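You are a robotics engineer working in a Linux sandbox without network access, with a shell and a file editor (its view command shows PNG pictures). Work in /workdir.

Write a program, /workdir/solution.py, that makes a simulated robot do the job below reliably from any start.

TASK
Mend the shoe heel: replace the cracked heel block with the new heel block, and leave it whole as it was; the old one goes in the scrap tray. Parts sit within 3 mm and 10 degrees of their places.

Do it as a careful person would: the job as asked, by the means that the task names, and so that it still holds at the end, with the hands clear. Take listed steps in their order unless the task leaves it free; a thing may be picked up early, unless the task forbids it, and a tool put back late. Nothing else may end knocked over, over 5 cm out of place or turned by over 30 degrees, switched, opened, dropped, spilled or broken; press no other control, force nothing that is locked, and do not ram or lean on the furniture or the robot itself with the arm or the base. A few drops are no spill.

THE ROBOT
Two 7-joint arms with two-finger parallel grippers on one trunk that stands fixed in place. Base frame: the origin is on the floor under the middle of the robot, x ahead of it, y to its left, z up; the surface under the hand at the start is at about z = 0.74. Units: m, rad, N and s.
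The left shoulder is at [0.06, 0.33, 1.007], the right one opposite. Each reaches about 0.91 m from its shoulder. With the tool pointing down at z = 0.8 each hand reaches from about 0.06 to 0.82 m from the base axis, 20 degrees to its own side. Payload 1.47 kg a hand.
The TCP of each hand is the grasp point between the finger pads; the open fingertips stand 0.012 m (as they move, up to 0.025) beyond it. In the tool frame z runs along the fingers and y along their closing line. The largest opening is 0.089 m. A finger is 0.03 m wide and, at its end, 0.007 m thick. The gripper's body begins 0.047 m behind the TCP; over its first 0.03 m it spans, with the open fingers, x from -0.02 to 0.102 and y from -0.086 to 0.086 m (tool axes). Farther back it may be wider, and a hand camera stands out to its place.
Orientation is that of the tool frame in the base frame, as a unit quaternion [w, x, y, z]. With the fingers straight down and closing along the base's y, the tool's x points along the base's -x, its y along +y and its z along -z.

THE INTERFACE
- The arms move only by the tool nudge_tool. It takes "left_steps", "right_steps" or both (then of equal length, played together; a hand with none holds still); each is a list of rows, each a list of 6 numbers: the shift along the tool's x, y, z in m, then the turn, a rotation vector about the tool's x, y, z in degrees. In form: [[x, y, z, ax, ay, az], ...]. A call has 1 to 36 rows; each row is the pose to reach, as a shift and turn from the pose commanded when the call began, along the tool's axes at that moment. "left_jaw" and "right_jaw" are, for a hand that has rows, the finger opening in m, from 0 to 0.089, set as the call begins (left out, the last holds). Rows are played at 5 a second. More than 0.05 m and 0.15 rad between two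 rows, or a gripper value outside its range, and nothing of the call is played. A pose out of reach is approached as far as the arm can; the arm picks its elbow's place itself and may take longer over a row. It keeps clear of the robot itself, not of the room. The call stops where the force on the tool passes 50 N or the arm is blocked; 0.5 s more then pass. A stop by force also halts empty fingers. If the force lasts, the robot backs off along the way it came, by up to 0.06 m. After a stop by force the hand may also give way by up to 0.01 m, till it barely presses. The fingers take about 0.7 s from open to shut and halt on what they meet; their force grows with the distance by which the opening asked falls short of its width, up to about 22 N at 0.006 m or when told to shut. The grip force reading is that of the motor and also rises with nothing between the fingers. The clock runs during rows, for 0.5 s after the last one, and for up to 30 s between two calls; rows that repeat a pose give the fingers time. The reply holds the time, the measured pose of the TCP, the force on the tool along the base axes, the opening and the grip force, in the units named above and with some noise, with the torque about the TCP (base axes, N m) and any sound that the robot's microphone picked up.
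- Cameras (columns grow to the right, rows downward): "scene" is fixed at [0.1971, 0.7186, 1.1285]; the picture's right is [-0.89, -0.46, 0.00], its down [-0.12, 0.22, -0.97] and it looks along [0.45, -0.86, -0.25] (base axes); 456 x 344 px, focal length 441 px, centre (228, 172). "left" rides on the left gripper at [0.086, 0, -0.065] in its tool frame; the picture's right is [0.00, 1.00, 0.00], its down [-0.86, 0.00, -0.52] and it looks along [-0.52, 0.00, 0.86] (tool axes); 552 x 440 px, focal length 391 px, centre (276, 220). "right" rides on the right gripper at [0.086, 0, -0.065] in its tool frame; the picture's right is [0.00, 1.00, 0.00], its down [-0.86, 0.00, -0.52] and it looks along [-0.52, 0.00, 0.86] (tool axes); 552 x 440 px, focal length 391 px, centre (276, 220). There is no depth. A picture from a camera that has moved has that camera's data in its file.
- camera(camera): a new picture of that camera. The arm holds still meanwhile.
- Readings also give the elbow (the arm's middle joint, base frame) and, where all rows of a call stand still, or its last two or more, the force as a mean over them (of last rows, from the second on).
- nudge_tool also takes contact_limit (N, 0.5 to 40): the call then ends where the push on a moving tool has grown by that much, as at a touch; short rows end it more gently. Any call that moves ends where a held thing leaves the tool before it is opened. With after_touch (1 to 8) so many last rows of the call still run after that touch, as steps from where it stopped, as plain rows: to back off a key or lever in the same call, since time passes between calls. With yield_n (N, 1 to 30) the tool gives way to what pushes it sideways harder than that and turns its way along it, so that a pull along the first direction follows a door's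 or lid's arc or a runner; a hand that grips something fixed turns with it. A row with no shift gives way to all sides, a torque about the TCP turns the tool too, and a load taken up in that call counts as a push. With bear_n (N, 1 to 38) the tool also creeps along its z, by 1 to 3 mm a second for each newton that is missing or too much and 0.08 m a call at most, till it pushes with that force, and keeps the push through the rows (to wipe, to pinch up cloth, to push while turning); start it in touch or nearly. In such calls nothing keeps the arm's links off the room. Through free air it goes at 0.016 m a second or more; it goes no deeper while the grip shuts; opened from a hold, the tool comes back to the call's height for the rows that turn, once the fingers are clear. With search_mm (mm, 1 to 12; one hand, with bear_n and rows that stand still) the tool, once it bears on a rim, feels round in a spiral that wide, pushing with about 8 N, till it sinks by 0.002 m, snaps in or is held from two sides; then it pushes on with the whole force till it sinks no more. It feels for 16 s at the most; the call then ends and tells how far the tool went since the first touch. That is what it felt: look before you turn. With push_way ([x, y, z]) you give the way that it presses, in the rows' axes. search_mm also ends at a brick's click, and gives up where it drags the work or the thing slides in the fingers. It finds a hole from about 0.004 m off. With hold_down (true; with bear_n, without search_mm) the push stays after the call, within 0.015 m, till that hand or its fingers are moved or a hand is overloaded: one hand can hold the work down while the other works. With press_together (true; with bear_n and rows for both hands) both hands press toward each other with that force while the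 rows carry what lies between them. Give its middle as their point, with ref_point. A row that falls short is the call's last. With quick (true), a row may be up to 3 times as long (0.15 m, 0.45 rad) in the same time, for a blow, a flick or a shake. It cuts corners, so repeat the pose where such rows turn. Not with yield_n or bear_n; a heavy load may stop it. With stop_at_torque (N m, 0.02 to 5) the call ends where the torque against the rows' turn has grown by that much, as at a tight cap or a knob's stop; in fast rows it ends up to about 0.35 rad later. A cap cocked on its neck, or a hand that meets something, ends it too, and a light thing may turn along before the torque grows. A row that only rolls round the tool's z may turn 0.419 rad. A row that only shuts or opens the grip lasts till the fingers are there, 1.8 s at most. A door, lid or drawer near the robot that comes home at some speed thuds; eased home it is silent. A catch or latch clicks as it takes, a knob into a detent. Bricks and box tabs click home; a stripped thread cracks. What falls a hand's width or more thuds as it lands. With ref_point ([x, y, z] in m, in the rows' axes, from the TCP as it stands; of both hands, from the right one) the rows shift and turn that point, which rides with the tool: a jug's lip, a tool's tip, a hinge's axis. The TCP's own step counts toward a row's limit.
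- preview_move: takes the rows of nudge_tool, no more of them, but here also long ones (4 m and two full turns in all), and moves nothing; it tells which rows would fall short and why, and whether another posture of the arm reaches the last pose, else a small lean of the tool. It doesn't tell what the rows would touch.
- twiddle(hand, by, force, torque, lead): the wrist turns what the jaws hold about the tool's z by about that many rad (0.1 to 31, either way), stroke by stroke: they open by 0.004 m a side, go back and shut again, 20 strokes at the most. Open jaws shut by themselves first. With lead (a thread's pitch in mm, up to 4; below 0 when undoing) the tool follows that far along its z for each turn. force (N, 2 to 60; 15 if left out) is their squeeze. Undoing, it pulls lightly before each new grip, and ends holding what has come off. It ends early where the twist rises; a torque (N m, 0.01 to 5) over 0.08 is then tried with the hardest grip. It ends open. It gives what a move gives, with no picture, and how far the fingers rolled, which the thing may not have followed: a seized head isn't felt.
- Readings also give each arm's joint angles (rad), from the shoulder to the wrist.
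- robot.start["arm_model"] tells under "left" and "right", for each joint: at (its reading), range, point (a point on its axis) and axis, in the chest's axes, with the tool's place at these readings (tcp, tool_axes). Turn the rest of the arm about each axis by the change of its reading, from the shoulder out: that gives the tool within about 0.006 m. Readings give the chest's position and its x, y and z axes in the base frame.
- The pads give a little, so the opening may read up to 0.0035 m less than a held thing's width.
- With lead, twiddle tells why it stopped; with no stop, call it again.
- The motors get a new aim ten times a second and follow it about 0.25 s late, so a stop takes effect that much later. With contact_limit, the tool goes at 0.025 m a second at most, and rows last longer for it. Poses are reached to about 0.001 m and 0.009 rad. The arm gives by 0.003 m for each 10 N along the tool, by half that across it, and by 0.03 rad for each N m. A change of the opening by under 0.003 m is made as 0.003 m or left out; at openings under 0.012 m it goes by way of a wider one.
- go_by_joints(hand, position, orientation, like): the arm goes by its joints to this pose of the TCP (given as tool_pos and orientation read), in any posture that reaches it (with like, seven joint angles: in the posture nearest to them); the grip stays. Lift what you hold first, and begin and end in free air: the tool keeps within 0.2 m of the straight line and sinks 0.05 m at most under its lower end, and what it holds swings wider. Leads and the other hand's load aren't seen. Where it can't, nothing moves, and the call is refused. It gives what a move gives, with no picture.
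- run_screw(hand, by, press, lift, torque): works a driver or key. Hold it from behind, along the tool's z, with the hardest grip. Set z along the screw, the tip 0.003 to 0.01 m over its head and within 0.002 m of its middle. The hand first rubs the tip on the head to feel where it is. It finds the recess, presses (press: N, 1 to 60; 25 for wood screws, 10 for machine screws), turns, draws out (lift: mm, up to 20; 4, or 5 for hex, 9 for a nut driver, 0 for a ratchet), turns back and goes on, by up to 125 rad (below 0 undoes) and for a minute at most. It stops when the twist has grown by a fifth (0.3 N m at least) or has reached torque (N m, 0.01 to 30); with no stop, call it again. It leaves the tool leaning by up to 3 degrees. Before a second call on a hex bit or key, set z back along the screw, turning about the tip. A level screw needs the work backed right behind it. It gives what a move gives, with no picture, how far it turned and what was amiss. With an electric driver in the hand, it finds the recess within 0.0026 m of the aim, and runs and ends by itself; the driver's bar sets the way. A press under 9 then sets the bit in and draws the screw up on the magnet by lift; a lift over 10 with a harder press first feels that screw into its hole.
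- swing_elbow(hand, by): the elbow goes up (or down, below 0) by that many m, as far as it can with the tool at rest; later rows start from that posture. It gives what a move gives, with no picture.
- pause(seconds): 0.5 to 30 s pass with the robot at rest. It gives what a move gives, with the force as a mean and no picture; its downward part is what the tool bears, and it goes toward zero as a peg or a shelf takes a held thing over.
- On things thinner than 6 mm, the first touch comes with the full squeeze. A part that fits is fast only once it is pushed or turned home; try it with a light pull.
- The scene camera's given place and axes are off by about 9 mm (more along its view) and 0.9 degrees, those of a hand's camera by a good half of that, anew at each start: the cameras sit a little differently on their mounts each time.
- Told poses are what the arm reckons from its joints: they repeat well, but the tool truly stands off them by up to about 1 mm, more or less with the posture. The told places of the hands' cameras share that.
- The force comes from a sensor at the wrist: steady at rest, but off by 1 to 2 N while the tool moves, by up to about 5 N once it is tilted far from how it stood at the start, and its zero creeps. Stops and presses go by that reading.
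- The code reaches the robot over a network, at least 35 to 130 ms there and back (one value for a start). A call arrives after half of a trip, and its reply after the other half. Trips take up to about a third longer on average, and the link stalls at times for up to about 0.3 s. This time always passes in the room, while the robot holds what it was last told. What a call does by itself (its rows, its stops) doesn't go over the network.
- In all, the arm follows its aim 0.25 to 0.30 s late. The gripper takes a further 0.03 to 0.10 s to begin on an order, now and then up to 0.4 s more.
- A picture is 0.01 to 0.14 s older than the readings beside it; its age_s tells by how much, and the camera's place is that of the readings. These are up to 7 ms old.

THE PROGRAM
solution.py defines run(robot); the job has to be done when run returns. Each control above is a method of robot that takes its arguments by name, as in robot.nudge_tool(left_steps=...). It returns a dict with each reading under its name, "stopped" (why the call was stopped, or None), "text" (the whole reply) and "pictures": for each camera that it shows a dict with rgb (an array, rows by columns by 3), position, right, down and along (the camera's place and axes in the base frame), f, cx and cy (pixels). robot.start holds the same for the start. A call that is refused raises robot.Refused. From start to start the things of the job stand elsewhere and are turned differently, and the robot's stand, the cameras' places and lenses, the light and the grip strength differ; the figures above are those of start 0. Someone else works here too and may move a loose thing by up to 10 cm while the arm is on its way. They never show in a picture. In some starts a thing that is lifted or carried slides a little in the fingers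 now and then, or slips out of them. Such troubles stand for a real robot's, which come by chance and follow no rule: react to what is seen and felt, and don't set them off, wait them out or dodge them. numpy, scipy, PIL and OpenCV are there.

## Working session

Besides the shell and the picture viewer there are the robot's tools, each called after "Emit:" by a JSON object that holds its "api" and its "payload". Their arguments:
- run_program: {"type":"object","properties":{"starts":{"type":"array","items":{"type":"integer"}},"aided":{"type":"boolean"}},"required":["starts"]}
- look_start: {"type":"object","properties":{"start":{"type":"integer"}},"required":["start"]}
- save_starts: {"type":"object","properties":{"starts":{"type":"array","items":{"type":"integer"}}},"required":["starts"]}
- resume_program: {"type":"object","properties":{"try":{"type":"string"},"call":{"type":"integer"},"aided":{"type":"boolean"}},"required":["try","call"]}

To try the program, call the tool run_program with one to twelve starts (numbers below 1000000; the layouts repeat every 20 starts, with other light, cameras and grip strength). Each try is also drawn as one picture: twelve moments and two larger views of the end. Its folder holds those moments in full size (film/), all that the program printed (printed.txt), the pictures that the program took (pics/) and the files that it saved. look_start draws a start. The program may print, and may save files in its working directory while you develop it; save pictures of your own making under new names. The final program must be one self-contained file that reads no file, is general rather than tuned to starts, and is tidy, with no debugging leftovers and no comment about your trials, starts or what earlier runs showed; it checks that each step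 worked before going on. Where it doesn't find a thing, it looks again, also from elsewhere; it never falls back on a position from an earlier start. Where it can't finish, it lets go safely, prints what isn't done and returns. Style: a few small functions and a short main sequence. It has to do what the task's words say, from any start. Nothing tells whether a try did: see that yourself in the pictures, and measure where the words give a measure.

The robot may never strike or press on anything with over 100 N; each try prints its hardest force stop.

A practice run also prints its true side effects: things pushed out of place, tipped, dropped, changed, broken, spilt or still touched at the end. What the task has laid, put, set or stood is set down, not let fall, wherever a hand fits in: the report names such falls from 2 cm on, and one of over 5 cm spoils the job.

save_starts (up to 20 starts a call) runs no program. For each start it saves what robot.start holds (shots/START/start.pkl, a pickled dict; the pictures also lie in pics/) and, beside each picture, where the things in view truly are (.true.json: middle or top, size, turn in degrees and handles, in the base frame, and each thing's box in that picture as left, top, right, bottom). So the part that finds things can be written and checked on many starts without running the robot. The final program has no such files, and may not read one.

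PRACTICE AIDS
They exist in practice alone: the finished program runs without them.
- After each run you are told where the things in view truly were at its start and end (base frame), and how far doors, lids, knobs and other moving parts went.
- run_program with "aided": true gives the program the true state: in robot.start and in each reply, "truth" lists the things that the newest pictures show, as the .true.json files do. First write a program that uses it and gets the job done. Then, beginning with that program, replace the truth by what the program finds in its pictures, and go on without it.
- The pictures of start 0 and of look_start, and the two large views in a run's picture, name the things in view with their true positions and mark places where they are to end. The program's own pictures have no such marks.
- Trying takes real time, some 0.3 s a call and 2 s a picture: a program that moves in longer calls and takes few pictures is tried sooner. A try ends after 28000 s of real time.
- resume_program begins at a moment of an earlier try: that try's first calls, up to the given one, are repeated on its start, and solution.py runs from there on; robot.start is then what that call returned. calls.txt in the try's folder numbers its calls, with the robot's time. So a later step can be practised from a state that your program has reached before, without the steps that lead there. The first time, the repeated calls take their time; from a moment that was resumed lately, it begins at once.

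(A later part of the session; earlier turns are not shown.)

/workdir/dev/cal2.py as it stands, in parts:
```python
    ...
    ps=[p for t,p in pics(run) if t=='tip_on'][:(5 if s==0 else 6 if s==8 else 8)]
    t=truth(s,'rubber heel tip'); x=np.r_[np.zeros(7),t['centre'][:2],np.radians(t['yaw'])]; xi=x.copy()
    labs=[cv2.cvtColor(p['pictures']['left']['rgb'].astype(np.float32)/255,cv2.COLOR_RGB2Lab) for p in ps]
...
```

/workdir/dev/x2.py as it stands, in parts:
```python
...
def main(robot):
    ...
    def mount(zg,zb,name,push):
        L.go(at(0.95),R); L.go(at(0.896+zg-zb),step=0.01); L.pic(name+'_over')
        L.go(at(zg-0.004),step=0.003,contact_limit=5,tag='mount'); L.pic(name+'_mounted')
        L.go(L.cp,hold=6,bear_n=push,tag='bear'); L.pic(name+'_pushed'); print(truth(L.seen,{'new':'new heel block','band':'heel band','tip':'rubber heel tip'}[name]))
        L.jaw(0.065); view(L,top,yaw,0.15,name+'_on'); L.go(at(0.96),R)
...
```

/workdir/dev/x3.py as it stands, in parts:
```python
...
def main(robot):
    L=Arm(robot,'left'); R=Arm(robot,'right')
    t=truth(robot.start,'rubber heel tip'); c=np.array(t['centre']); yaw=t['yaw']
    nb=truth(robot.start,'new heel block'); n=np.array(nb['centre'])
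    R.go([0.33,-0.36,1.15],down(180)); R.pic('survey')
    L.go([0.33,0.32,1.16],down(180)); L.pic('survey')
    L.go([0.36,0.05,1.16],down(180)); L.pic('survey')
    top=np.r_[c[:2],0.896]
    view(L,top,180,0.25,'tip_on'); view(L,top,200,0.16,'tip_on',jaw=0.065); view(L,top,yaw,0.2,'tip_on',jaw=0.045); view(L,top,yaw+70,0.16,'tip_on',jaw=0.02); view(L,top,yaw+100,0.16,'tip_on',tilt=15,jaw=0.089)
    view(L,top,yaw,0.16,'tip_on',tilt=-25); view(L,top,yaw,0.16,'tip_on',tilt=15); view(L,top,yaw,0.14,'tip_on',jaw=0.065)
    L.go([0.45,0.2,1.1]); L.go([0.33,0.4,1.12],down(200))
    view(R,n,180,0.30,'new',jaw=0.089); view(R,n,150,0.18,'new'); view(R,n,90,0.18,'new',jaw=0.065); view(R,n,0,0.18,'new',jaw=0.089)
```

View /workdir/pics/m.png

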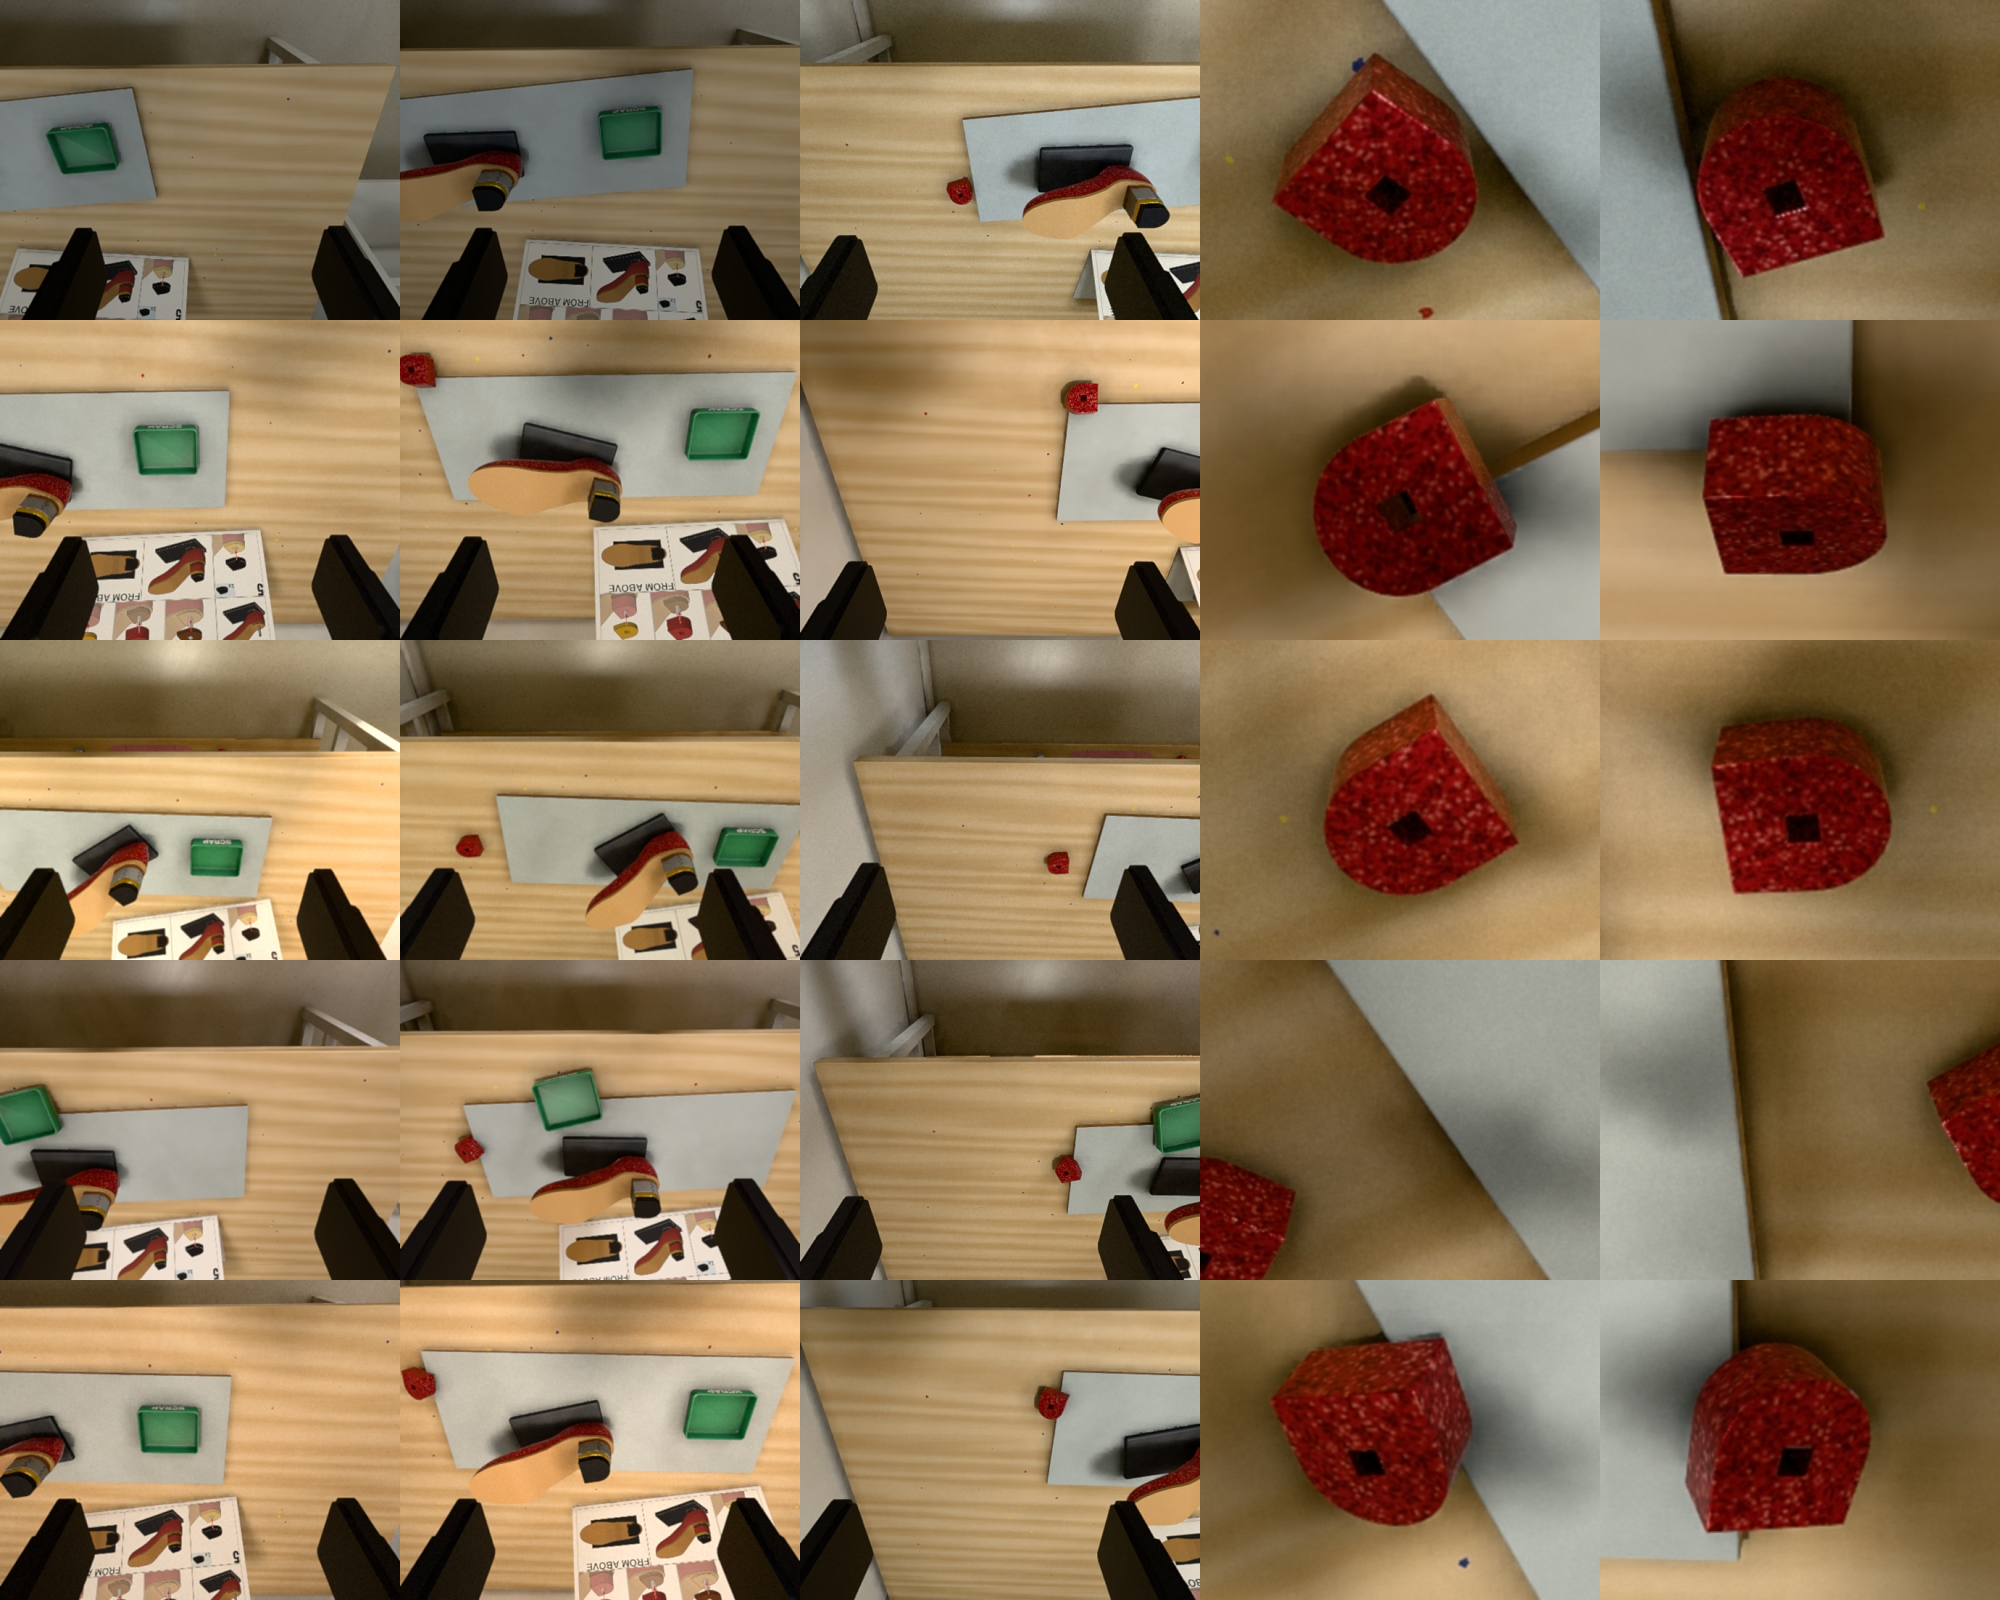

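```bash
cd /workdir; cat > dev/p1_vision.py <<'E'
from collections import namedtuple

import cv2
import numpy as np
from scipy import ndimage
from scipy.spatial.transform import Rotation

TABLE, BOARD = 0.740, 0.752
WIDE = 0.089
HOLE, HOLE_X = 0.009, 0.0007
POST_TOP = 0.8905

Part = namedtuple("Part", "name colour length width height seat lift")
LIFT = Part("heel lift", "brown", 0.0478, 0.0460, 0.008, 0.8470, None)
OLD = Part("cracked heel block", "grey", 0.0464, 0.0443, 0.025, 0.8635, 0.011)
NEW = Part("new heel block", "red", 0.0464, 0.0443, 0.025, 0.8635, 0.008)
BAND = Part("heel band", "gold", 0.0445, 0.0424, 0.009, 0.8805, 0.0017)
TIP = Part("rubber heel tip", "black", 0.0429, 0.0407, 0.011, 0.8905, 0.002)


# ---------------------------------------------------------------- poses

def pose(xyz=(0, 0, 0), turn=(0, 0, 0)):
    """4x4 pose, or a stack of them, from a place and a rotation vector."""
    xyz, turn = np.broadcast_arrays(np.asarray(xyz, float), np.asarray(turn, float))
    T = np.zeros(xyz.shape[:-1] + (4, 4))
    T[..., :3, :3] = Rotation.from_rotvec(turn.copy()).as_matrix()
    T[..., :3, 3], T[..., 3, 3] = xyz, 1
    return T


def level(xyz, yaw):
    return pose(xyz, np.multiply.outer(yaw, (0, 0, 1.0)))


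def downward(xyz, yaw):
    return level(xyz, yaw) @ pose(turn=(np.pi, 0, 0))


def offset(A, B):
    """Shift and rotation vector that lead from A to B, in A's axes."""
    D = inv(A) @ B
    return np.r_[D[:3, 3], Rotation.from_matrix(D[:3, :3]).as_rotvec()]


def turned(T, vectors):
    return vectors @ np.swapaxes(T[..., :3, :3], -1, -2)


def placed(T, points):
    return turned(T, points) + T[..., None, :3, 3]


def raised(T, dz):
    return pose((0, 0, dz)) @ T


def heading(T):
    return np.arctan2(T[1, 0], T[0, 0])


def wrap(angle):
    return (angle + np.pi) % (2 * np.pi) - np.pi


def unit(v):
    return v / (norm(v, axis=-1, keepdims=True) + 1e-12)


def grid(*axes):
    return np.stack(np.meshgrid(*axes, indexing="ij"), -1).reshape(-1, len(axes))


def span(half, step):
    return step * np.arange(-round(half / step), round(half / step) + 1)


inv, norm = np.linalg.inv, np.linalg.norm


# ---------------------------------------------------------------- shapes
# An edge sample is four vectors: point, direction, and the normals of the two faces that meet there.

UP = np.array([0, 0, 1.0])


def segment(start, end, face, other, count):
    points = np.linspace(start, end, 2 * count + 1)[1::2]
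    return np.stack(np.broadcast_arrays(points, unit(np.subtract(end, start)), face, other), 1)


def rim(part, z, face):
    """The D-shaped outline of a part at height z; x points to its flat front."""
    front, side = part.length / 2, part.width / 2
    knee = 0.98 * side - front
    angle = np.linspace(0, np.pi, 41)[1::2]
    out = np.c_[-np.sin(angle), np.cos(angle), 0 * angle]
    arc = np.broadcast_arrays(out * (0.98 * side, side, 0) + (knee, 0, z), np.cross(out, UP), out, face)
    flanks = [segment((knee, s * side, z), (front, s * side, z), (0, s, 0), face, 7) for s in (1, -1)]
    return np.concatenate([np.stack(arc, 1), segment((front, -side, z), (front, side, z), (1, 0, 0), face, 12), *flanks])


def square(size, z, face, count):
    corners = np.array([(1, 1, 0), (-1, 1, 0), (-1, -1, 0), (1, -1, 0)]) * size / 2 + (HOLE_X, 0, z)
    return np.concatenate([segment(corners[i - 1], corners[i], face, face, count) for i in range(4)])


def part_edges(part):
    """Edges of a loose part about its middle. The tip's hole shows only from below."""
    top, front, side = part.height / 2, part.length / 2, part.width / 2
    edges = [rim(part, top, UP), rim(part, -top, -UP), square(HOLE, -top, -UP, 4)]
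    if part is not TIP:
        edges.append(square(HOLE, top, UP, 4))
    for s in (1, -1):
        edges.append(segment((front, s * side, -top), (front, s * side, top), (1, 0, 0), (0, s, 0), int(top / 0.003)))
    return np.concatenate(edges)


def heel_edges(stack):
    """Edges of the parts on the post, in a frame on the floor under the heel."""
    top = stack[-1]
    edges = [rim(top, top.seat + top.height / 2, UP)]
    edges += [rim(part, part.seat - part.height / 2, -UP) for part in stack[-2:]]
    if top is not TIP:
        edges += [square(0.0041, POST_TOP, UP, 3), square(0.0075, POST_TOP - 0.0045, UP, 3)]
    return np.concatenate(edges)


def face_points(part, z):
    return np.c_[grid(*[(-0.012, 0, 0.012)] * 2)[[0, 1, 2, 3, 5, 6, 7, 8]], np.full(8, z)]


def finger_reach(opening):
    """How much farther the fingers reach at this opening than when wide open."""
    return np.sqrt(0.055 ** 2 - (opening / 2 - 0.00894) ** 2) - 0.04204


def finger_edges(opening):
    """The fingers' outline as their own camera sees it, in the tool frame."""
    lines = np.array([[(10, 0.2, 10.05), (-10, 0.2, 9.85)], [(-13.7, 0.2, 6), (-13.8, 0.2, -12)],
                      [(16.7, 2, 8.83), (16.7, 5.5, 8.83)], [(16.7, 6.96, 7), (16.7, 6.97, -2)],
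                      [(8.7, 13.93, -10), (8.7, 14, -26)]]) / 1000 + (0, opening / 2, finger_reach(opening))
    return np.concatenate([segment(*line * (1, s, 1), -UP, -UP, 8) for line in lines for s in (1, -1)])


# ---------------------------------------------------------------- pictures

def ramp(value, low, high):
    return np.clip((value - low) / (high - low), 0, 1)


class Shot:
    """A picture, the pose of its camera, and the pixels that the fingers hide."""

    def __init__(self, picture, camera):
        self.camera, self.f = camera, picture["f"]
        self.centre = np.array([picture["cx"], picture["cy"]]) - 0.5
        self.rgb = cv2.GaussianBlur(picture["rgb"].astype(np.float32) / 255, (0, 0), 0.6)
        self.lab = cv2.cvtColor(self.rgb, cv2.COLOR_RGB2Lab)
        self.clear = np.ones(self.rgb.shape[:2], np.uint8)

    def project(self, points):
        local = (points - self.camera[:3, 3]) @ self.camera[:3, :3]
        return self.centre + self.f * local[..., :2] / np.maximum(local[..., 2:], 1e-3)

    def hide(self, points):
        cv2.fillConvexPoly(self.clear, cv2.convexHull(self.project(points).round().astype(np.int32)), 0)

    def edges(self, edges, T):
        """Pixels, image normals, pixels per metre and visibility of edge samples at pose(s) T."""
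        points = placed(T, edges[:, 0])
        pixels = self.project(points)
        along = unit(self.project(points + 1e-4 * turned(T, edges[:, 1])) - pixels)
        sight = self.camera[:3, 3] - points
        distance = norm(sight, axis=-1)
        facing = np.maximum(*[(turned(T, edges[:, k]) * sight).sum(-1) for k in (2, 3)]) / distance
        seen = (facing > 0.05) & (sample(self.clear, pixels) > 0)
        return pixels, along[..., ::-1] * (-1, 1), self.f / distance, seen

    def likeness(self, colour):
        """How much each pixel looks like the colour, from 0 to 1."""
        r, g, b = np.moveaxis(cv2.GaussianBlur(self.rgb, (0, 0), 1.5) + 0.02, -1, 0)
        light = (r + g + b) / np.percentile((r + g + b)[::4, ::4], 80)
        return {"black": lambda: ramp(light, 0.55, 0.38) * ramp(r / g, 1.9, 1.5) * ramp(g / r, 1.5, 1.2),
                "red": lambda: ramp(r / g, 1.8, 2.6) * ramp(light, 0.12, 0.2),
                "brown": lambda: ramp(r / g, 1.25, 1.6) * ramp(light, 0.8, 0.6),
                "gold": lambda: ramp(g / b, 0.85, 1.15) * ramp(r / g, 0.9, 1.0) * ramp(light, 0.2, 0.35),
                "grey": lambda: ramp(r / b, 2.0, 1.6) * ramp(g / r, 1.35, 1.15) * ramp(light, 0.15, 0.25),
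                "green": lambda: ramp(g / r, 1.15, 1.4) * ramp(g / b, 1.0, 1.15)}[colour]().astype(np.float32)


def sample(image, pixels):
    """The image at any array of pixels; zero outside of it."""
    flat = pixels.reshape(-1, 2).astype(np.float32)
    rows = np.resize(flat, (len(flat) // 1024 + 1, 1024, 2))
    values = cv2.remap(image, rows, None, cv2.INTER_LINEAR).reshape((-1,) + image.shape[2:])
    return values[:len(flat)].reshape(pixels.shape[:-1] + image.shape[2:])


def nearest_edges(shot, pixels, normals, reach):
    """Offset along each normal to the best colour edge within reach, and that edge's strength."""
    steps = span(reach + 1, 0.5)
    line = pixels[:, None] + steps[:, None] * normals[:, None]
    sideways = normals[:, None, ::-1] * (-1, 1)
    colours = sample(shot.lab, line + np.reshape([-1.5, 0, 1.5], (3, 1, 1, 1)) * sideways).mean(0)
    slope, steps = norm(colours[:, 4:] - colours[:, :-4], axis=-1), steps[2:-2]
    slope *= sample(shot.clear, line[:, 4:]) * sample(shot.clear, line[:, :-4])
    best = (slope * np.exp(-0.5 * (steps / reach) ** 2)).argmax(1)
    peak = slope[np.arange(len(best)), best]
    weights = np.maximum(slope - 0.6 * peak[:, None], 0) * (abs(steps - steps[best, None]) <= 1.5)
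    return weights @ steps / (weights.sum(1) + 1e-9), peak


def fit(shots, edges, T, spread, reaches):
    """Pull a pose onto the pictures' edges. spread says how free each of its six numbers is.

    Returns the pose and the share of its visible outline that lies on a true edge."""
    start, stiffness = T, np.diag(1 / np.square(spread))
    for reach in reaches:
        rows, misses, weights, agree = [], [], [], [np.zeros(4)]
        for shot in shots:
            pixels, normals, _, seen = shot.edges(edges, T)
            if seen.sum() < 12:
                continue
            pixels, normals = pixels[seen], normals[seen]
            miss, strength = nearest_edges(shot, pixels, normals, reach)
            moved = shot.project(placed(T @ NUDGES, edges[seen, 0]))
            rows.append(((moved - pixels) * normals).sum(-1).T / 1e-5)
            misses.append(miss)
            weights.append(ramp(strength, 1, 14))
            agree.append(ramp(strength, 1.5, 7) * ramp(abs(miss), 1.8, 0.8))
        if not rows:
            return T, 0.0
        J, miss, weight = np.vstack(rows), np.concatenate(misses), np.concatenate(weights)
        step = np.zeros(6)
        for scale in (1, 0.4, 0.25):
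            w = weight / (1 + ((miss - J @ step) / (scale * reach)) ** 2) ** 2 / (0.4 * reach) ** 2
            step = np.linalg.solve(J.T * w @ J + stiffness, J.T * w @ miss - stiffness @ offset(start, T))
        T = T @ pose(step[:3], step[3:])
    return T, float(np.concatenate(agree).mean())


NUDGES = pose(1e-5 * np.eye(6)[:, :3], 1e-5 * np.eye(6)[:, 3:])


def contrast(shots, edges, poses, slack):
    """For each pose, how much the colour changes across its outline, give or take slack metres."""
    total, count = 0, 8
    for shot in shots:
        pixels, normals, scale, seen = shot.edges(edges[::2], poses)
        across = normals * (slack * scale)[..., None]
        change = norm(sample(shot.lab, pixels + across) - sample(shot.lab, pixels - across), axis=-1)
        total, count = total + (seen * change / (change + 15)).sum(-1), count + seen.sum(-1)
    return total / count


def best_fit(shots, edges, poses, spread, slack, tries):
    """Rank rough poses, fit the most promising ones, and return the best with its share."""
    if not len(poses):
        return None, 0.0
    scores = np.concatenate([contrast(shots, edges, chunk, slack) for chunk in np.array_split(poses, len(poses) // 2000 + 1)])
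    fits = []
    for _ in range(tries):
        T = poses[scores.argmax()]
        wide = max(3, 1.5 * slack * shots[-1].f / norm(placed(T, edges[:, 0]).mean(0) - shots[-1].camera[:3, 3]))
        fits.append(fit(shots, edges, T, spread, np.geomspace(wide, 2.5, 7)))
        gap = norm(placed(poses, 0.025 * np.eye(3)) - placed(T, 0.025 * np.eye(3)), axis=-1).max(-1)
        scores[gap < 3 * slack] = -1
        if scores.max() < 0:
            break
    return max(fits, key=lambda found: found[1])


def camera_mount(pictures, mount):
    """Correct a hand camera's pose in the tool frame from where the open fingers show in its pictures."""
    shots = [Shot(picture, np.eye(4)) for picture in pictures]
    shifts = pose(grid(span(0.016, 0.002), span(0.016, 0.002), span(0.016, 0.004)))
    tool, share = best_fit(shots, finger_edges(WIDE - 0.0002), shifts @ inv(mount), (0.01,) * 3 + (0.01,) * 3, 0.0012, 4)
    return inv(tool), share
E
cat > dev/t1.py <<'E'
import sys,json,pickle,time; sys.path.insert(0,'dev')
from p1_vision import *
np.set_printoptions(suppress=True,linewidth=200)
def pics(run): return [(l[0],l[2]) for l in pickle.load(open(f'runs/{run}/log.pkl','rb')) if l[2].get('pictures')]
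def toolT(rep,h):
    w,x,y,z=rep[h+'_orientation']; return pose(rep[h+'_tool_pos'],Rotation.from_quat([x,y,z,w]).as_rotvec())
def camT(p):
    return pose(p['position'],Rotation.from_matrix(np.c_[p['right'],p['down'],p['along']]).as_rotvec())
def truth(s,name):
    for cam in ['scene','left','right']:
        for t in json.load(open(f'shots/{s}/pics/000_{cam}.true.json'))['things']:
            if t['name']==name and 'centre' in t: return t
def start(s): return pickle.load(open(f'shots/{s}/start.pkl','rb'))
def mount_of(s,h,extra=[]):
    d=start(s); p=d['pictures'][h]; m0=inv(toolT(d,h))@camT(p)
    m,sh=camera_mount([p]+extra,m0); return m,sh,m0
def shot_of(r,m):
    p=list(r['pictures'].values())[0]; tp,tR,w=r['tool']; T=pose(tp,Rotation.from_matrix(tR).as_rotvec())
    sh=Shot(p,T@m); w=float(w)
    for s in (1,-1): sh.hide(placed(T,grid((-0.016,0.018),(s*(w/2-0.0005),s*(w/2+0.016)),(-0.04,0.011+finger_reach(w)))))
    sh.tool=T
    return sh
if __name__=='__main__':
  runs,x=pickle.load(open('dev/cal3.pkl','rb'))
  for k,run in enumerate(runs):
    s=int(run.split('start')[1]); ps=pics(run); t0=time.time()
    m,sh,m0=mount_of(s,'left',[r['pictures']['left'] for t,r in ps if t=='survey' and 'left' in r['pictures']])
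    print(s,'%.2f'%sh,np.round(offset(m0,m)*1000,1),np.round(x[15+10*k:22+10*k]*1000,1),'%.1fs'%(time.time()-t0))
    t=truth(s,'rubber heel tip'); H=level([*t['centre'][:2],0],np.radians(t['yaw'])); out=[]
    for i,(tag,r) in enumerate([p for p in ps if p[0]=='tip_on'][:8]):
        if i in (2,3,5,7):
            T,q=fit([shot_of(r,m)],heel_edges([LIFT,OLD,BAND,TIP]),H,(.01,.01,.005,1e-5,1e-5,.1),np.geomspace(8,2.5,7)); o=offset(H,T)
            out.append('%s %.1f q%.2f'%(np.round(o[:3]*1000,1),np.degrees(o[5]),q))
    print('      ',' | '.join(out))
E
python3 dev/cal3.py tool >/dev/null; python3 dev/t1.py
```

```text
8 0.94 [-0.7 -1.4  4.4 -1.1  2.5 -4.1] [ 0.4 -1.6  4.1  1.2  1.6 -4.5 -0. ] 0.1s
       [ 0.6 -0.7  0.2] -0.1 q0.78 | [0.5 0.1 0.4] -0.3 q0.79 | [ 0.2 -0.5  0.4] -0.5 q0.77
0 0.98 [-4.6 -2.9 -9.1  3.7  2.1  8. ] [-3.6 -3.7 -9.3  4.7 -0.8  8.5 -2.6] 0.1s
       [ 0.3 -0.9 -0.2] -0.3 q0.78 | [ 0.6 -0.2  1.2] -0.8 q0.74 | [ 0.6 -0.1  1.3] -0.5 q0.70 | [ 0.1 -0.5  0.3] -0.3 q0.63
1 0.97 [-4.6  0.9 -3.4 -6.7 13.4  4. ] [ -3.6  -0.1  -2.6 -12.1  12.7   4.4 -12.5] 0.1s
       [-0.2 -0.4 -1.3] 0.3 q0.79 | [ 0.2  0.6 -0.1] -0.1 q0.78 | [ 0.2 -0.4 -0.5] -0.2 q0.75 | [-0.1 -0.4 -0.4] 0.2 q0.79
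2 0.93 [-2.4 -1.2 -1.2  6.6  1.2 -1.1] [ -1.9  -2.4  -1.1   5.2   1.4  -1.7 -10.8] 0.1s
       [-1.1 -0.  -1. ] -0.4 q0.78 | [-0.5 -0.3 -0.3] -1.0 q0.75 | [-0.5  0.1 -0.3] -0.1 q0.74 | [-0.9 -0.1 -0.6] -0.3 q0.82
4 0.98 [ 5.4 -2.4  1.4 -8.  -6.3 -0.1] [  6.7  -4.    2.3 -16.3  -7.2  -0.2 -11.3] 0.1s
       [ 0.1 -0.2 -1.7] 0.1 q0.79 | [-0.  -0.1 -1.2] 0.1 q0.69 | [ 0.3  0.1 -0.7] 0.2 q0.73 | [ 0.2 -0.  -0.8] -0.3 q0.82
5 0.94 [-3.9  2.1 -3.6 -1.5  1.5 -0.4] [-2.8  2.5 -3.  -1.1  2.7  0.7 -5.1] 0.1s
       [-0.9  0.5 -0.4] 0.3 q0.79 | [-0.4  1.4  1.2] -0.2 q0.74 | [-0.2  0.5  0.2] 0.3 q0.71 | [-0.7  0.7  0.3] 0.2 q0.81
7 0.96 [-0.8 -2.   7.8  1.5  9.2  4.4] [-0.2 -1.6  9.1  1.1 10.   5.4 -9.9] 0.1s
       [-1.2  0.1 -1. ] -0.5 q0.77 | [-0.4  0.9  0.7] -0.9 q0.73 | [-0.5  0.1  0.2] -0.5 q0.70 | [-0.6 -0.  -0. ] -0.9 q0.80
11 0.91 [-0.3  0.8  3.3 -2.4  3.8  5.5] [-0.1  1.3  4.1  0.5  2.1  7.3 -6.2] 0.1s
       [-0.8 -0.3 -0.7] 0.3 q0.78 | [ 0.3 -0.   0.6] -0.1 q0.76 | [-0.  -0.2  0.2] -0.5 q0.79 | [-0.4 -0.4  0.1] 0.6 q0.75
13 0.98 [-2.8  0.6  0.6 -5.7 -4.6  3.6] [ -1.    0.    2.4 -11.8  -9.    5.3 -13.9] 0.1s
       [-0.1 -0.7 -1.7] -0.1 q0.79 | [ 0.9 -0.3 -0.7] -0.6 q0.78 | [ 0.3 -0.4 -0.4] -0.5 q0.75 | [ 0.6 -0.2 -0.6] -0.1 q0.79
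```

```bash
cd /workdir; ls; ls dev runs; cat dev/p1_vision.py
```

```text
dev
pics
runs
sheet.py
shots
solution.py
start0
dev:
cal1.py
cal2.pkl
cal2.py
cal3.pkl
cal3.py
dist.py
geo.py
logm.py
maps.py
mont.py
p1_vision.py
t1.py
x1.py
x2.py
x3.py
xlib.py

runs:
002_start8
003_start8
004_start8
005_start0
005_start1
005_start11
005_start13
005_start2
005_start4
005_start5
005_start7
from collections import namedtuple

import cv2
import numpy as np
from scipy import ndimage
from scipy.spatial.transform import Rotation

TABLE, BOARD = 0.740, 0.752
WIDE = 0.089
HOLE, HOLE_X = 0.009, 0.0007
POST_TOP = 0.8905

Part = namedtuple("Part", "name colour length width height seat lift")
LIFT = Part("heel lift", "brown", 0.0478, 0.0460, 0.008, 0.8470, None)
OLD = Part("cracked heel block", "grey", 0.0464, 0.0443, 0.025, 0.8635, 0.011)
NEW = Part("new heel block", "red", 0.0464, 0.0443, 0.025, 0.8635, 0.008)
BAND = Part("heel band", "gold", 0.0445, 0.0424, 0.009, 0.8805, 0.0017)
TIP = Part("rubber heel tip", "black", 0.0429, 0.0407, 0.011, 0.8905, 0.002)


# ---------------------------------------------------------------- poses

def pose(xyz=(0, 0, 0), turn=(0, 0, 0)):
    """4x4 pose, or a stack of them, from a place and a rotation vector."""
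    xyz, turn = np.broadcast_arrays(np.asarray(xyz, float), np.asarray(turn, float))
    T = np.zeros(xyz.shape[:-1] + (4, 4))
    T[..., :3, :3] = Rotation.from_rotvec(turn.copy()).as_matrix()
    T[..., :3, 3], T[..., 3, 3] = xyz, 1
    return T


def level(xyz, yaw):
    return pose(xyz, np.multiply.outer(yaw, (0, 0, 1.0)))


def downward(xyz, yaw):
    return level(xyz, yaw) @ pose(turn=(np.pi, 0, 0))


def offset(A, B):
    """Shift and rotation vector that lead from A to B, in A's axes."""
    D = inv(A) @ B
    return np.r_[D[:3, 3], Rotation.from_matrix(D[:3, :3]).as_rotvec()]


def turned(T, vectors):
    return vectors @ np.swapaxes(T[..., :3, :3], -1, -2)


def placed(T, points):
    return turned(T, points) + T[..., None, :3, 3]


def raised(T, dz):
    return pose((0, 0, dz)) @ T


def heading(T):
    return np.arctan2(T[1, 0], T[0, 0])


def wrap(angle):
    return (angle + np.pi) % (2 * np.pi) - np.pi


def unit(v):
    return v / (norm(v, axis=-1, keepdims=True) + 1e-12)


def grid(*axes):
    return np.stack(np.meshgrid(*axes, indexing="ij"), -1).reshape(-1, len(axes))


def span(half, step):
    return step * np.arange(-round(half / step), round(half / step) + 1)


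inv, norm = np.linalg.inv, np.linalg.norm


# ---------------------------------------------------------------- shapes
# An edge sample is four vectors: point, direction, and the normals of the two faces that meet there.

UP = np.array([0, 0, 1.0])


def segment(start, end, face, other, count):
    points = np.linspace(start, end, 2 * count + 1)[1::2]
    return np.stack(np.broadcast_arrays(points, unit(np.subtract(end, start)), face, other), 1)


def rim(part, z, face):
    """The D-shaped outline of a part at height z; x points to its flat front."""
    front, side = part.length / 2, part.width / 2
    knee = 0.98 * side - front
    angle = np.linspace(0, np.pi, 41)[1::2]
    out = np.c_[-np.sin(angle), np.cos(angle), 0 * angle]
    arc = np.broadcast_arrays(out * (0.98 * side, side, 0) + (knee, 0, z), np.cross(out, UP), out, face)
    flanks = [segment((knee, s * side, z), (front, s * side, z), (0, s, 0), face, 7) for s in (1, -1)]
    return np.concatenate([np.stack(arc, 1), segment((front, -side, z), (front, side, z), (1, 0, 0), face, 12), *flanks])


def square(size, z, face, count):
    corners = np.array([(1, 1, 0), (-1, 1, 0), (-1, -1, 0), (1, -1, 0)]) * size / 2 + (HOLE_X, 0, z)
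    return np.concatenate([segment(corners[i - 1], corners[i], face, face, count) for i in range(4)])


def part_edges(part):
    """Edges of a loose part about its middle. The tip's hole shows only from below."""
    top, front, side = part.height / 2, part.length / 2, part.width / 2
    edges = [rim(part, top, UP), rim(part, -top, -UP), square(HOLE, -top, -UP, 4)]
    if part is not TIP:
        edges.append(square(HOLE, top, UP, 4))
    for s in (1, -1):
        edges.append(segment((front, s * side, -top), (front, s * side, top), (1, 0, 0), (0, s, 0), int(top / 0.003)))
    return np.concatenate(edges)


def heel_edges(stack):
    """Edges of the parts on the post, in a frame on the floor under the heel."""
    top = stack[-1]
    edges = [rim(top, top.seat + top.height / 2, UP)]
    edges += [rim(part, part.seat - part.height / 2, -UP) for part in stack[-2:]]
    if top is not TIP:
        edges += [square(0.0041, POST_TOP, UP, 3), square(0.0075, POST_TOP - 0.0045, UP, 3)]
    return np.concatenate(edges)


def face_points(part, z):
    return np.c_[grid(*[(-0.012, 0, 0.012)] * 2)[[0, 1, 2, 3, 5, 6, 7, 8]], np.full(8, z)]


def finger_reach(opening):
    """How much farther the fingers reach at this opening than when wide open."""
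    return np.sqrt(0.055 ** 2 - (opening / 2 - 0.00894) ** 2) - 0.04204


def finger_edges(opening):
    """The fingers' outline as their own camera sees it, in the tool frame."""
    lines = np.array([[(10, 0.2, 10.05), (-10, 0.2, 9.85)], [(-13.7, 0.2, 6), (-13.8, 0.2, -12)],
                      [(16.7, 2, 8.83), (16.7, 5.5, 8.83)], [(16.7, 6.96, 7), (16.7, 6.97, -2)],
                      [(8.7, 13.93, -10), (8.7, 14, -26)]]) / 1000 + (0, opening / 2, finger_reach(opening))
    return np.concatenate([segment(*line * (1, s, 1), -UP, -UP, 8) for line in lines for s in (1, -1)])


# ---------------------------------------------------------------- pictures

def ramp(value, low, high):
    return np.clip((value - low) / (high - low), 0, 1)


class Shot:
    """A picture, the pose of its camera, and the pixels that the fingers hide."""

    def __init__(self, picture, camera):
        self.camera, self.f = camera, picture["f"]
        self.centre = np.array([picture["cx"], picture["cy"]]) - 0.5
        self.rgb = cv2.GaussianBlur(picture["rgb"].astype(np.float32) / 255, (0, 0), 0.6)
        self.lab = cv2.cvtColor(self.rgb, cv2.COLOR_RGB2Lab)
        self.clear = np.ones(self.rgb.shape[:2], np.uint8)

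    def project(self, points):
        local = (points - self.camera[:3, 3]) @ self.camera[:3, :3]
        return self.centre + self.f * local[..., :2] / np.maximum(local[..., 2:], 1e-3)

    def hide(self, points):
        cv2.fillConvexPoly(self.clear, cv2.convexHull(self.project(points).round().astype(np.int32)), 0)

    def edges(self, edges, T):
        """Pixels, image normals, pixels per metre and visibility of edge samples at pose(s) T."""
        points = placed(T, edges[:, 0])
        pixels = self.project(points)
        along = unit(self.project(points + 1e-4 * turned(T, edges[:, 1])) - pixels)
        sight = self.camera[:3, 3] - points
        distance = norm(sight, axis=-1)
        facing = np.maximum(*[(turned(T, edges[:, k]) * sight).sum(-1) for k in (2, 3)]) / distance
        seen = (facing > 0.05) & (sample(self.clear, pixels) > 0)
        return pixels, along[..., ::-1] * (-1, 1), self.f / distance, seen

    def likeness(self, colour):
        """How much each pixel looks like the colour, from 0 to 1."""
        r, g, b = np.moveaxis(cv2.GaussianBlur(self.rgb, (0, 0), 1.5) + 0.02, -1, 0)
        light = (r + g + b) / np.percentile((r + g + b)[::4, ::4], 80)
        return {"black": lambda: ramp(light, 0.55, 0.38) * ramp(r / g, 1.9, 1.5) * ramp(g / r, 1.5, 1.2),
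                "red": lambda: ramp(r / g, 1.8, 2.6) * ramp(light, 0.12, 0.2),
                "brown": lambda: ramp(r / g, 1.25, 1.6) * ramp(light, 0.8, 0.6),
                "gold": lambda: ramp(g / b, 0.85, 1.15) * ramp(r / g, 0.9, 1.0) * ramp(light, 0.2, 0.35),
                "grey": lambda: ramp(r / b, 2.0, 1.6) * ramp(g / r, 1.35, 1.15) * ramp(light, 0.15, 0.25),
                "green": lambda: ramp(g / r, 1.15, 1.4) * ramp(g / b, 1.0, 1.15)}[colour]().astype(np.float32)


def sample(image, pixels):
    """The image at any array of pixels; zero outside of it."""
    flat = pixels.reshape(-1, 2).astype(np.float32)
    rows = np.resize(flat, (len(flat) // 1024 + 1, 1024, 2))
    values = cv2.remap(image, rows, None, cv2.INTER_LINEAR).reshape((-1,) + image.shape[2:])
    return values[:len(flat)].reshape(pixels.shape[:-1] + image.shape[2:])


def nearest_edges(shot, pixels, normals, reach):
    """Offset along each normal to the best colour edge within reach, and that edge's strength."""
    steps = span(reach + 1, 0.5)
    line = pixels[:, None] + steps[:, None] * normals[:, None]
    sideways = normals[:, None, ::-1] * (-1, 1)
    colours = sample(shot.lab, line + np.reshape([-1.5, 0, 1.5], (3, 1, 1, 1)) * sideways).mean(0)
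    slope, steps = norm(colours[:, 4:] - colours[:, :-4], axis=-1), steps[2:-2]
    slope *= sample(shot.clear, line[:, 4:]) * sample(shot.clear, line[:, :-4])
    best = (slope * np.exp(-0.5 * (steps / reach) ** 2)).argmax(1)
    peak = slope[np.arange(len(best)), best]
    weights = np.maximum(slope - 0.6 * peak[:, None], 0) * (abs(steps - steps[best, None]) <= 1.5)
    return weights @ steps / (weights.sum(1) + 1e-9), peak


def fit(shots, edges, T, spread, reaches):
    """Pull a pose onto the pictures' edges. spread says how free each of its six numbers is.

    Returns the pose and the share of its visible outline that lies on a true edge."""
    start, stiffness = T, np.diag(1 / np.square(spread))
    for reach in reaches:
        rows, misses, weights, agree = [], [], [], [np.zeros(4)]
        for shot in shots:
            pixels, normals, _, seen = shot.edges(edges, T)
            if seen.sum() < 12:
                continue
            pixels, normals = pixels[seen], normals[seen]
            miss, strength = nearest_edges(shot, pixels, normals, reach)
            moved = shot.project(placed(T @ NUDGES, edges[seen, 0]))
            rows.append(((moved - pixels) * normals).sum(-1).T / 1e-5)
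            misses.append(miss)
            weights.append(ramp(strength, 1, 14))
            agree.append(ramp(strength, 1.5, 7) * ramp(abs(miss), 1.8, 0.8))
        if not rows:
            return T, 0.0
        J, miss, weight = np.vstack(rows), np.concatenate(misses), np.concatenate(weights)
        step = np.zeros(6)
        for scale in (1, 0.4, 0.25):
            w = weight / (1 + ((miss - J @ step) / (scale * reach)) ** 2) ** 2 / (0.4 * reach) ** 2
            step = np.linalg.solve(J.T * w @ J + stiffness, J.T * w @ miss - stiffness @ offset(start, T))
        T = T @ pose(step[:3], step[3:])
    return T, float(np.concatenate(agree).mean())


NUDGES = pose(1e-5 * np.eye(6)[:, :3], 1e-5 * np.eye(6)[:, 3:])


def contrast(shots, edges, poses, slack):
    """For each pose, how much the colour changes across its outline, give or take slack metres."""
    total, count = 0, 8
    for shot in shots:
        pixels, normals, scale, seen = shot.edges(edges[::2], poses)
        across = normals * (slack * scale)[..., None]
        change = norm(sample(shot.lab, pixels + across) - sample(shot.lab, pixels - across), axis=-1)
        total, count = total + (seen * change / (change + 15)).sum(-1), count + seen.sum(-1)
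    return total / count


def best_fit(shots, edges, poses, spread, slack, tries):
    """Rank rough poses, fit the most promising ones, and return the best with its share."""
    if not len(poses):
        return None, 0.0
    scores = np.concatenate([contrast(shots, edges, chunk, slack) for chunk in np.array_split(poses, len(poses) // 2000 + 1)])
    fits = []
    for _ in range(tries):
        T = poses[scores.argmax()]
        wide = max(3, 1.5 * slack * shots[-1].f / norm(placed(T, edges[:, 0]).mean(0) - shots[-1].camera[:3, 3]))
        fits.append(fit(shots, edges, T, spread, np.geomspace(wide, 2.5, 7)))
        gap = norm(placed(poses, 0.025 * np.eye(3)) - placed(T, 0.025 * np.eye(3)), axis=-1).max(-1)
        scores[gap < 3 * slack] = -1
        if scores.max() < 0:
            break
    return max(fits, key=lambda found: found[1])


def camera_mount(pictures, mount):
    """Correct a hand camera's pose in the tool frame from where the open fingers show in its pictures."""
    shots = [Shot(picture, np.eye(4)) for picture in pictures]
    shifts = pose(grid(span(0.016, 0.002), span(0.016, 0.002), span(0.016, 0.004)))
    tool, share = best_fit(shots, finger_edges(WIDE - 0.0002), shifts @ inv(mount), (0.01,) * 3 + (0.01,) * 3, 0.0012, 4)
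    return inv(tool), share
```

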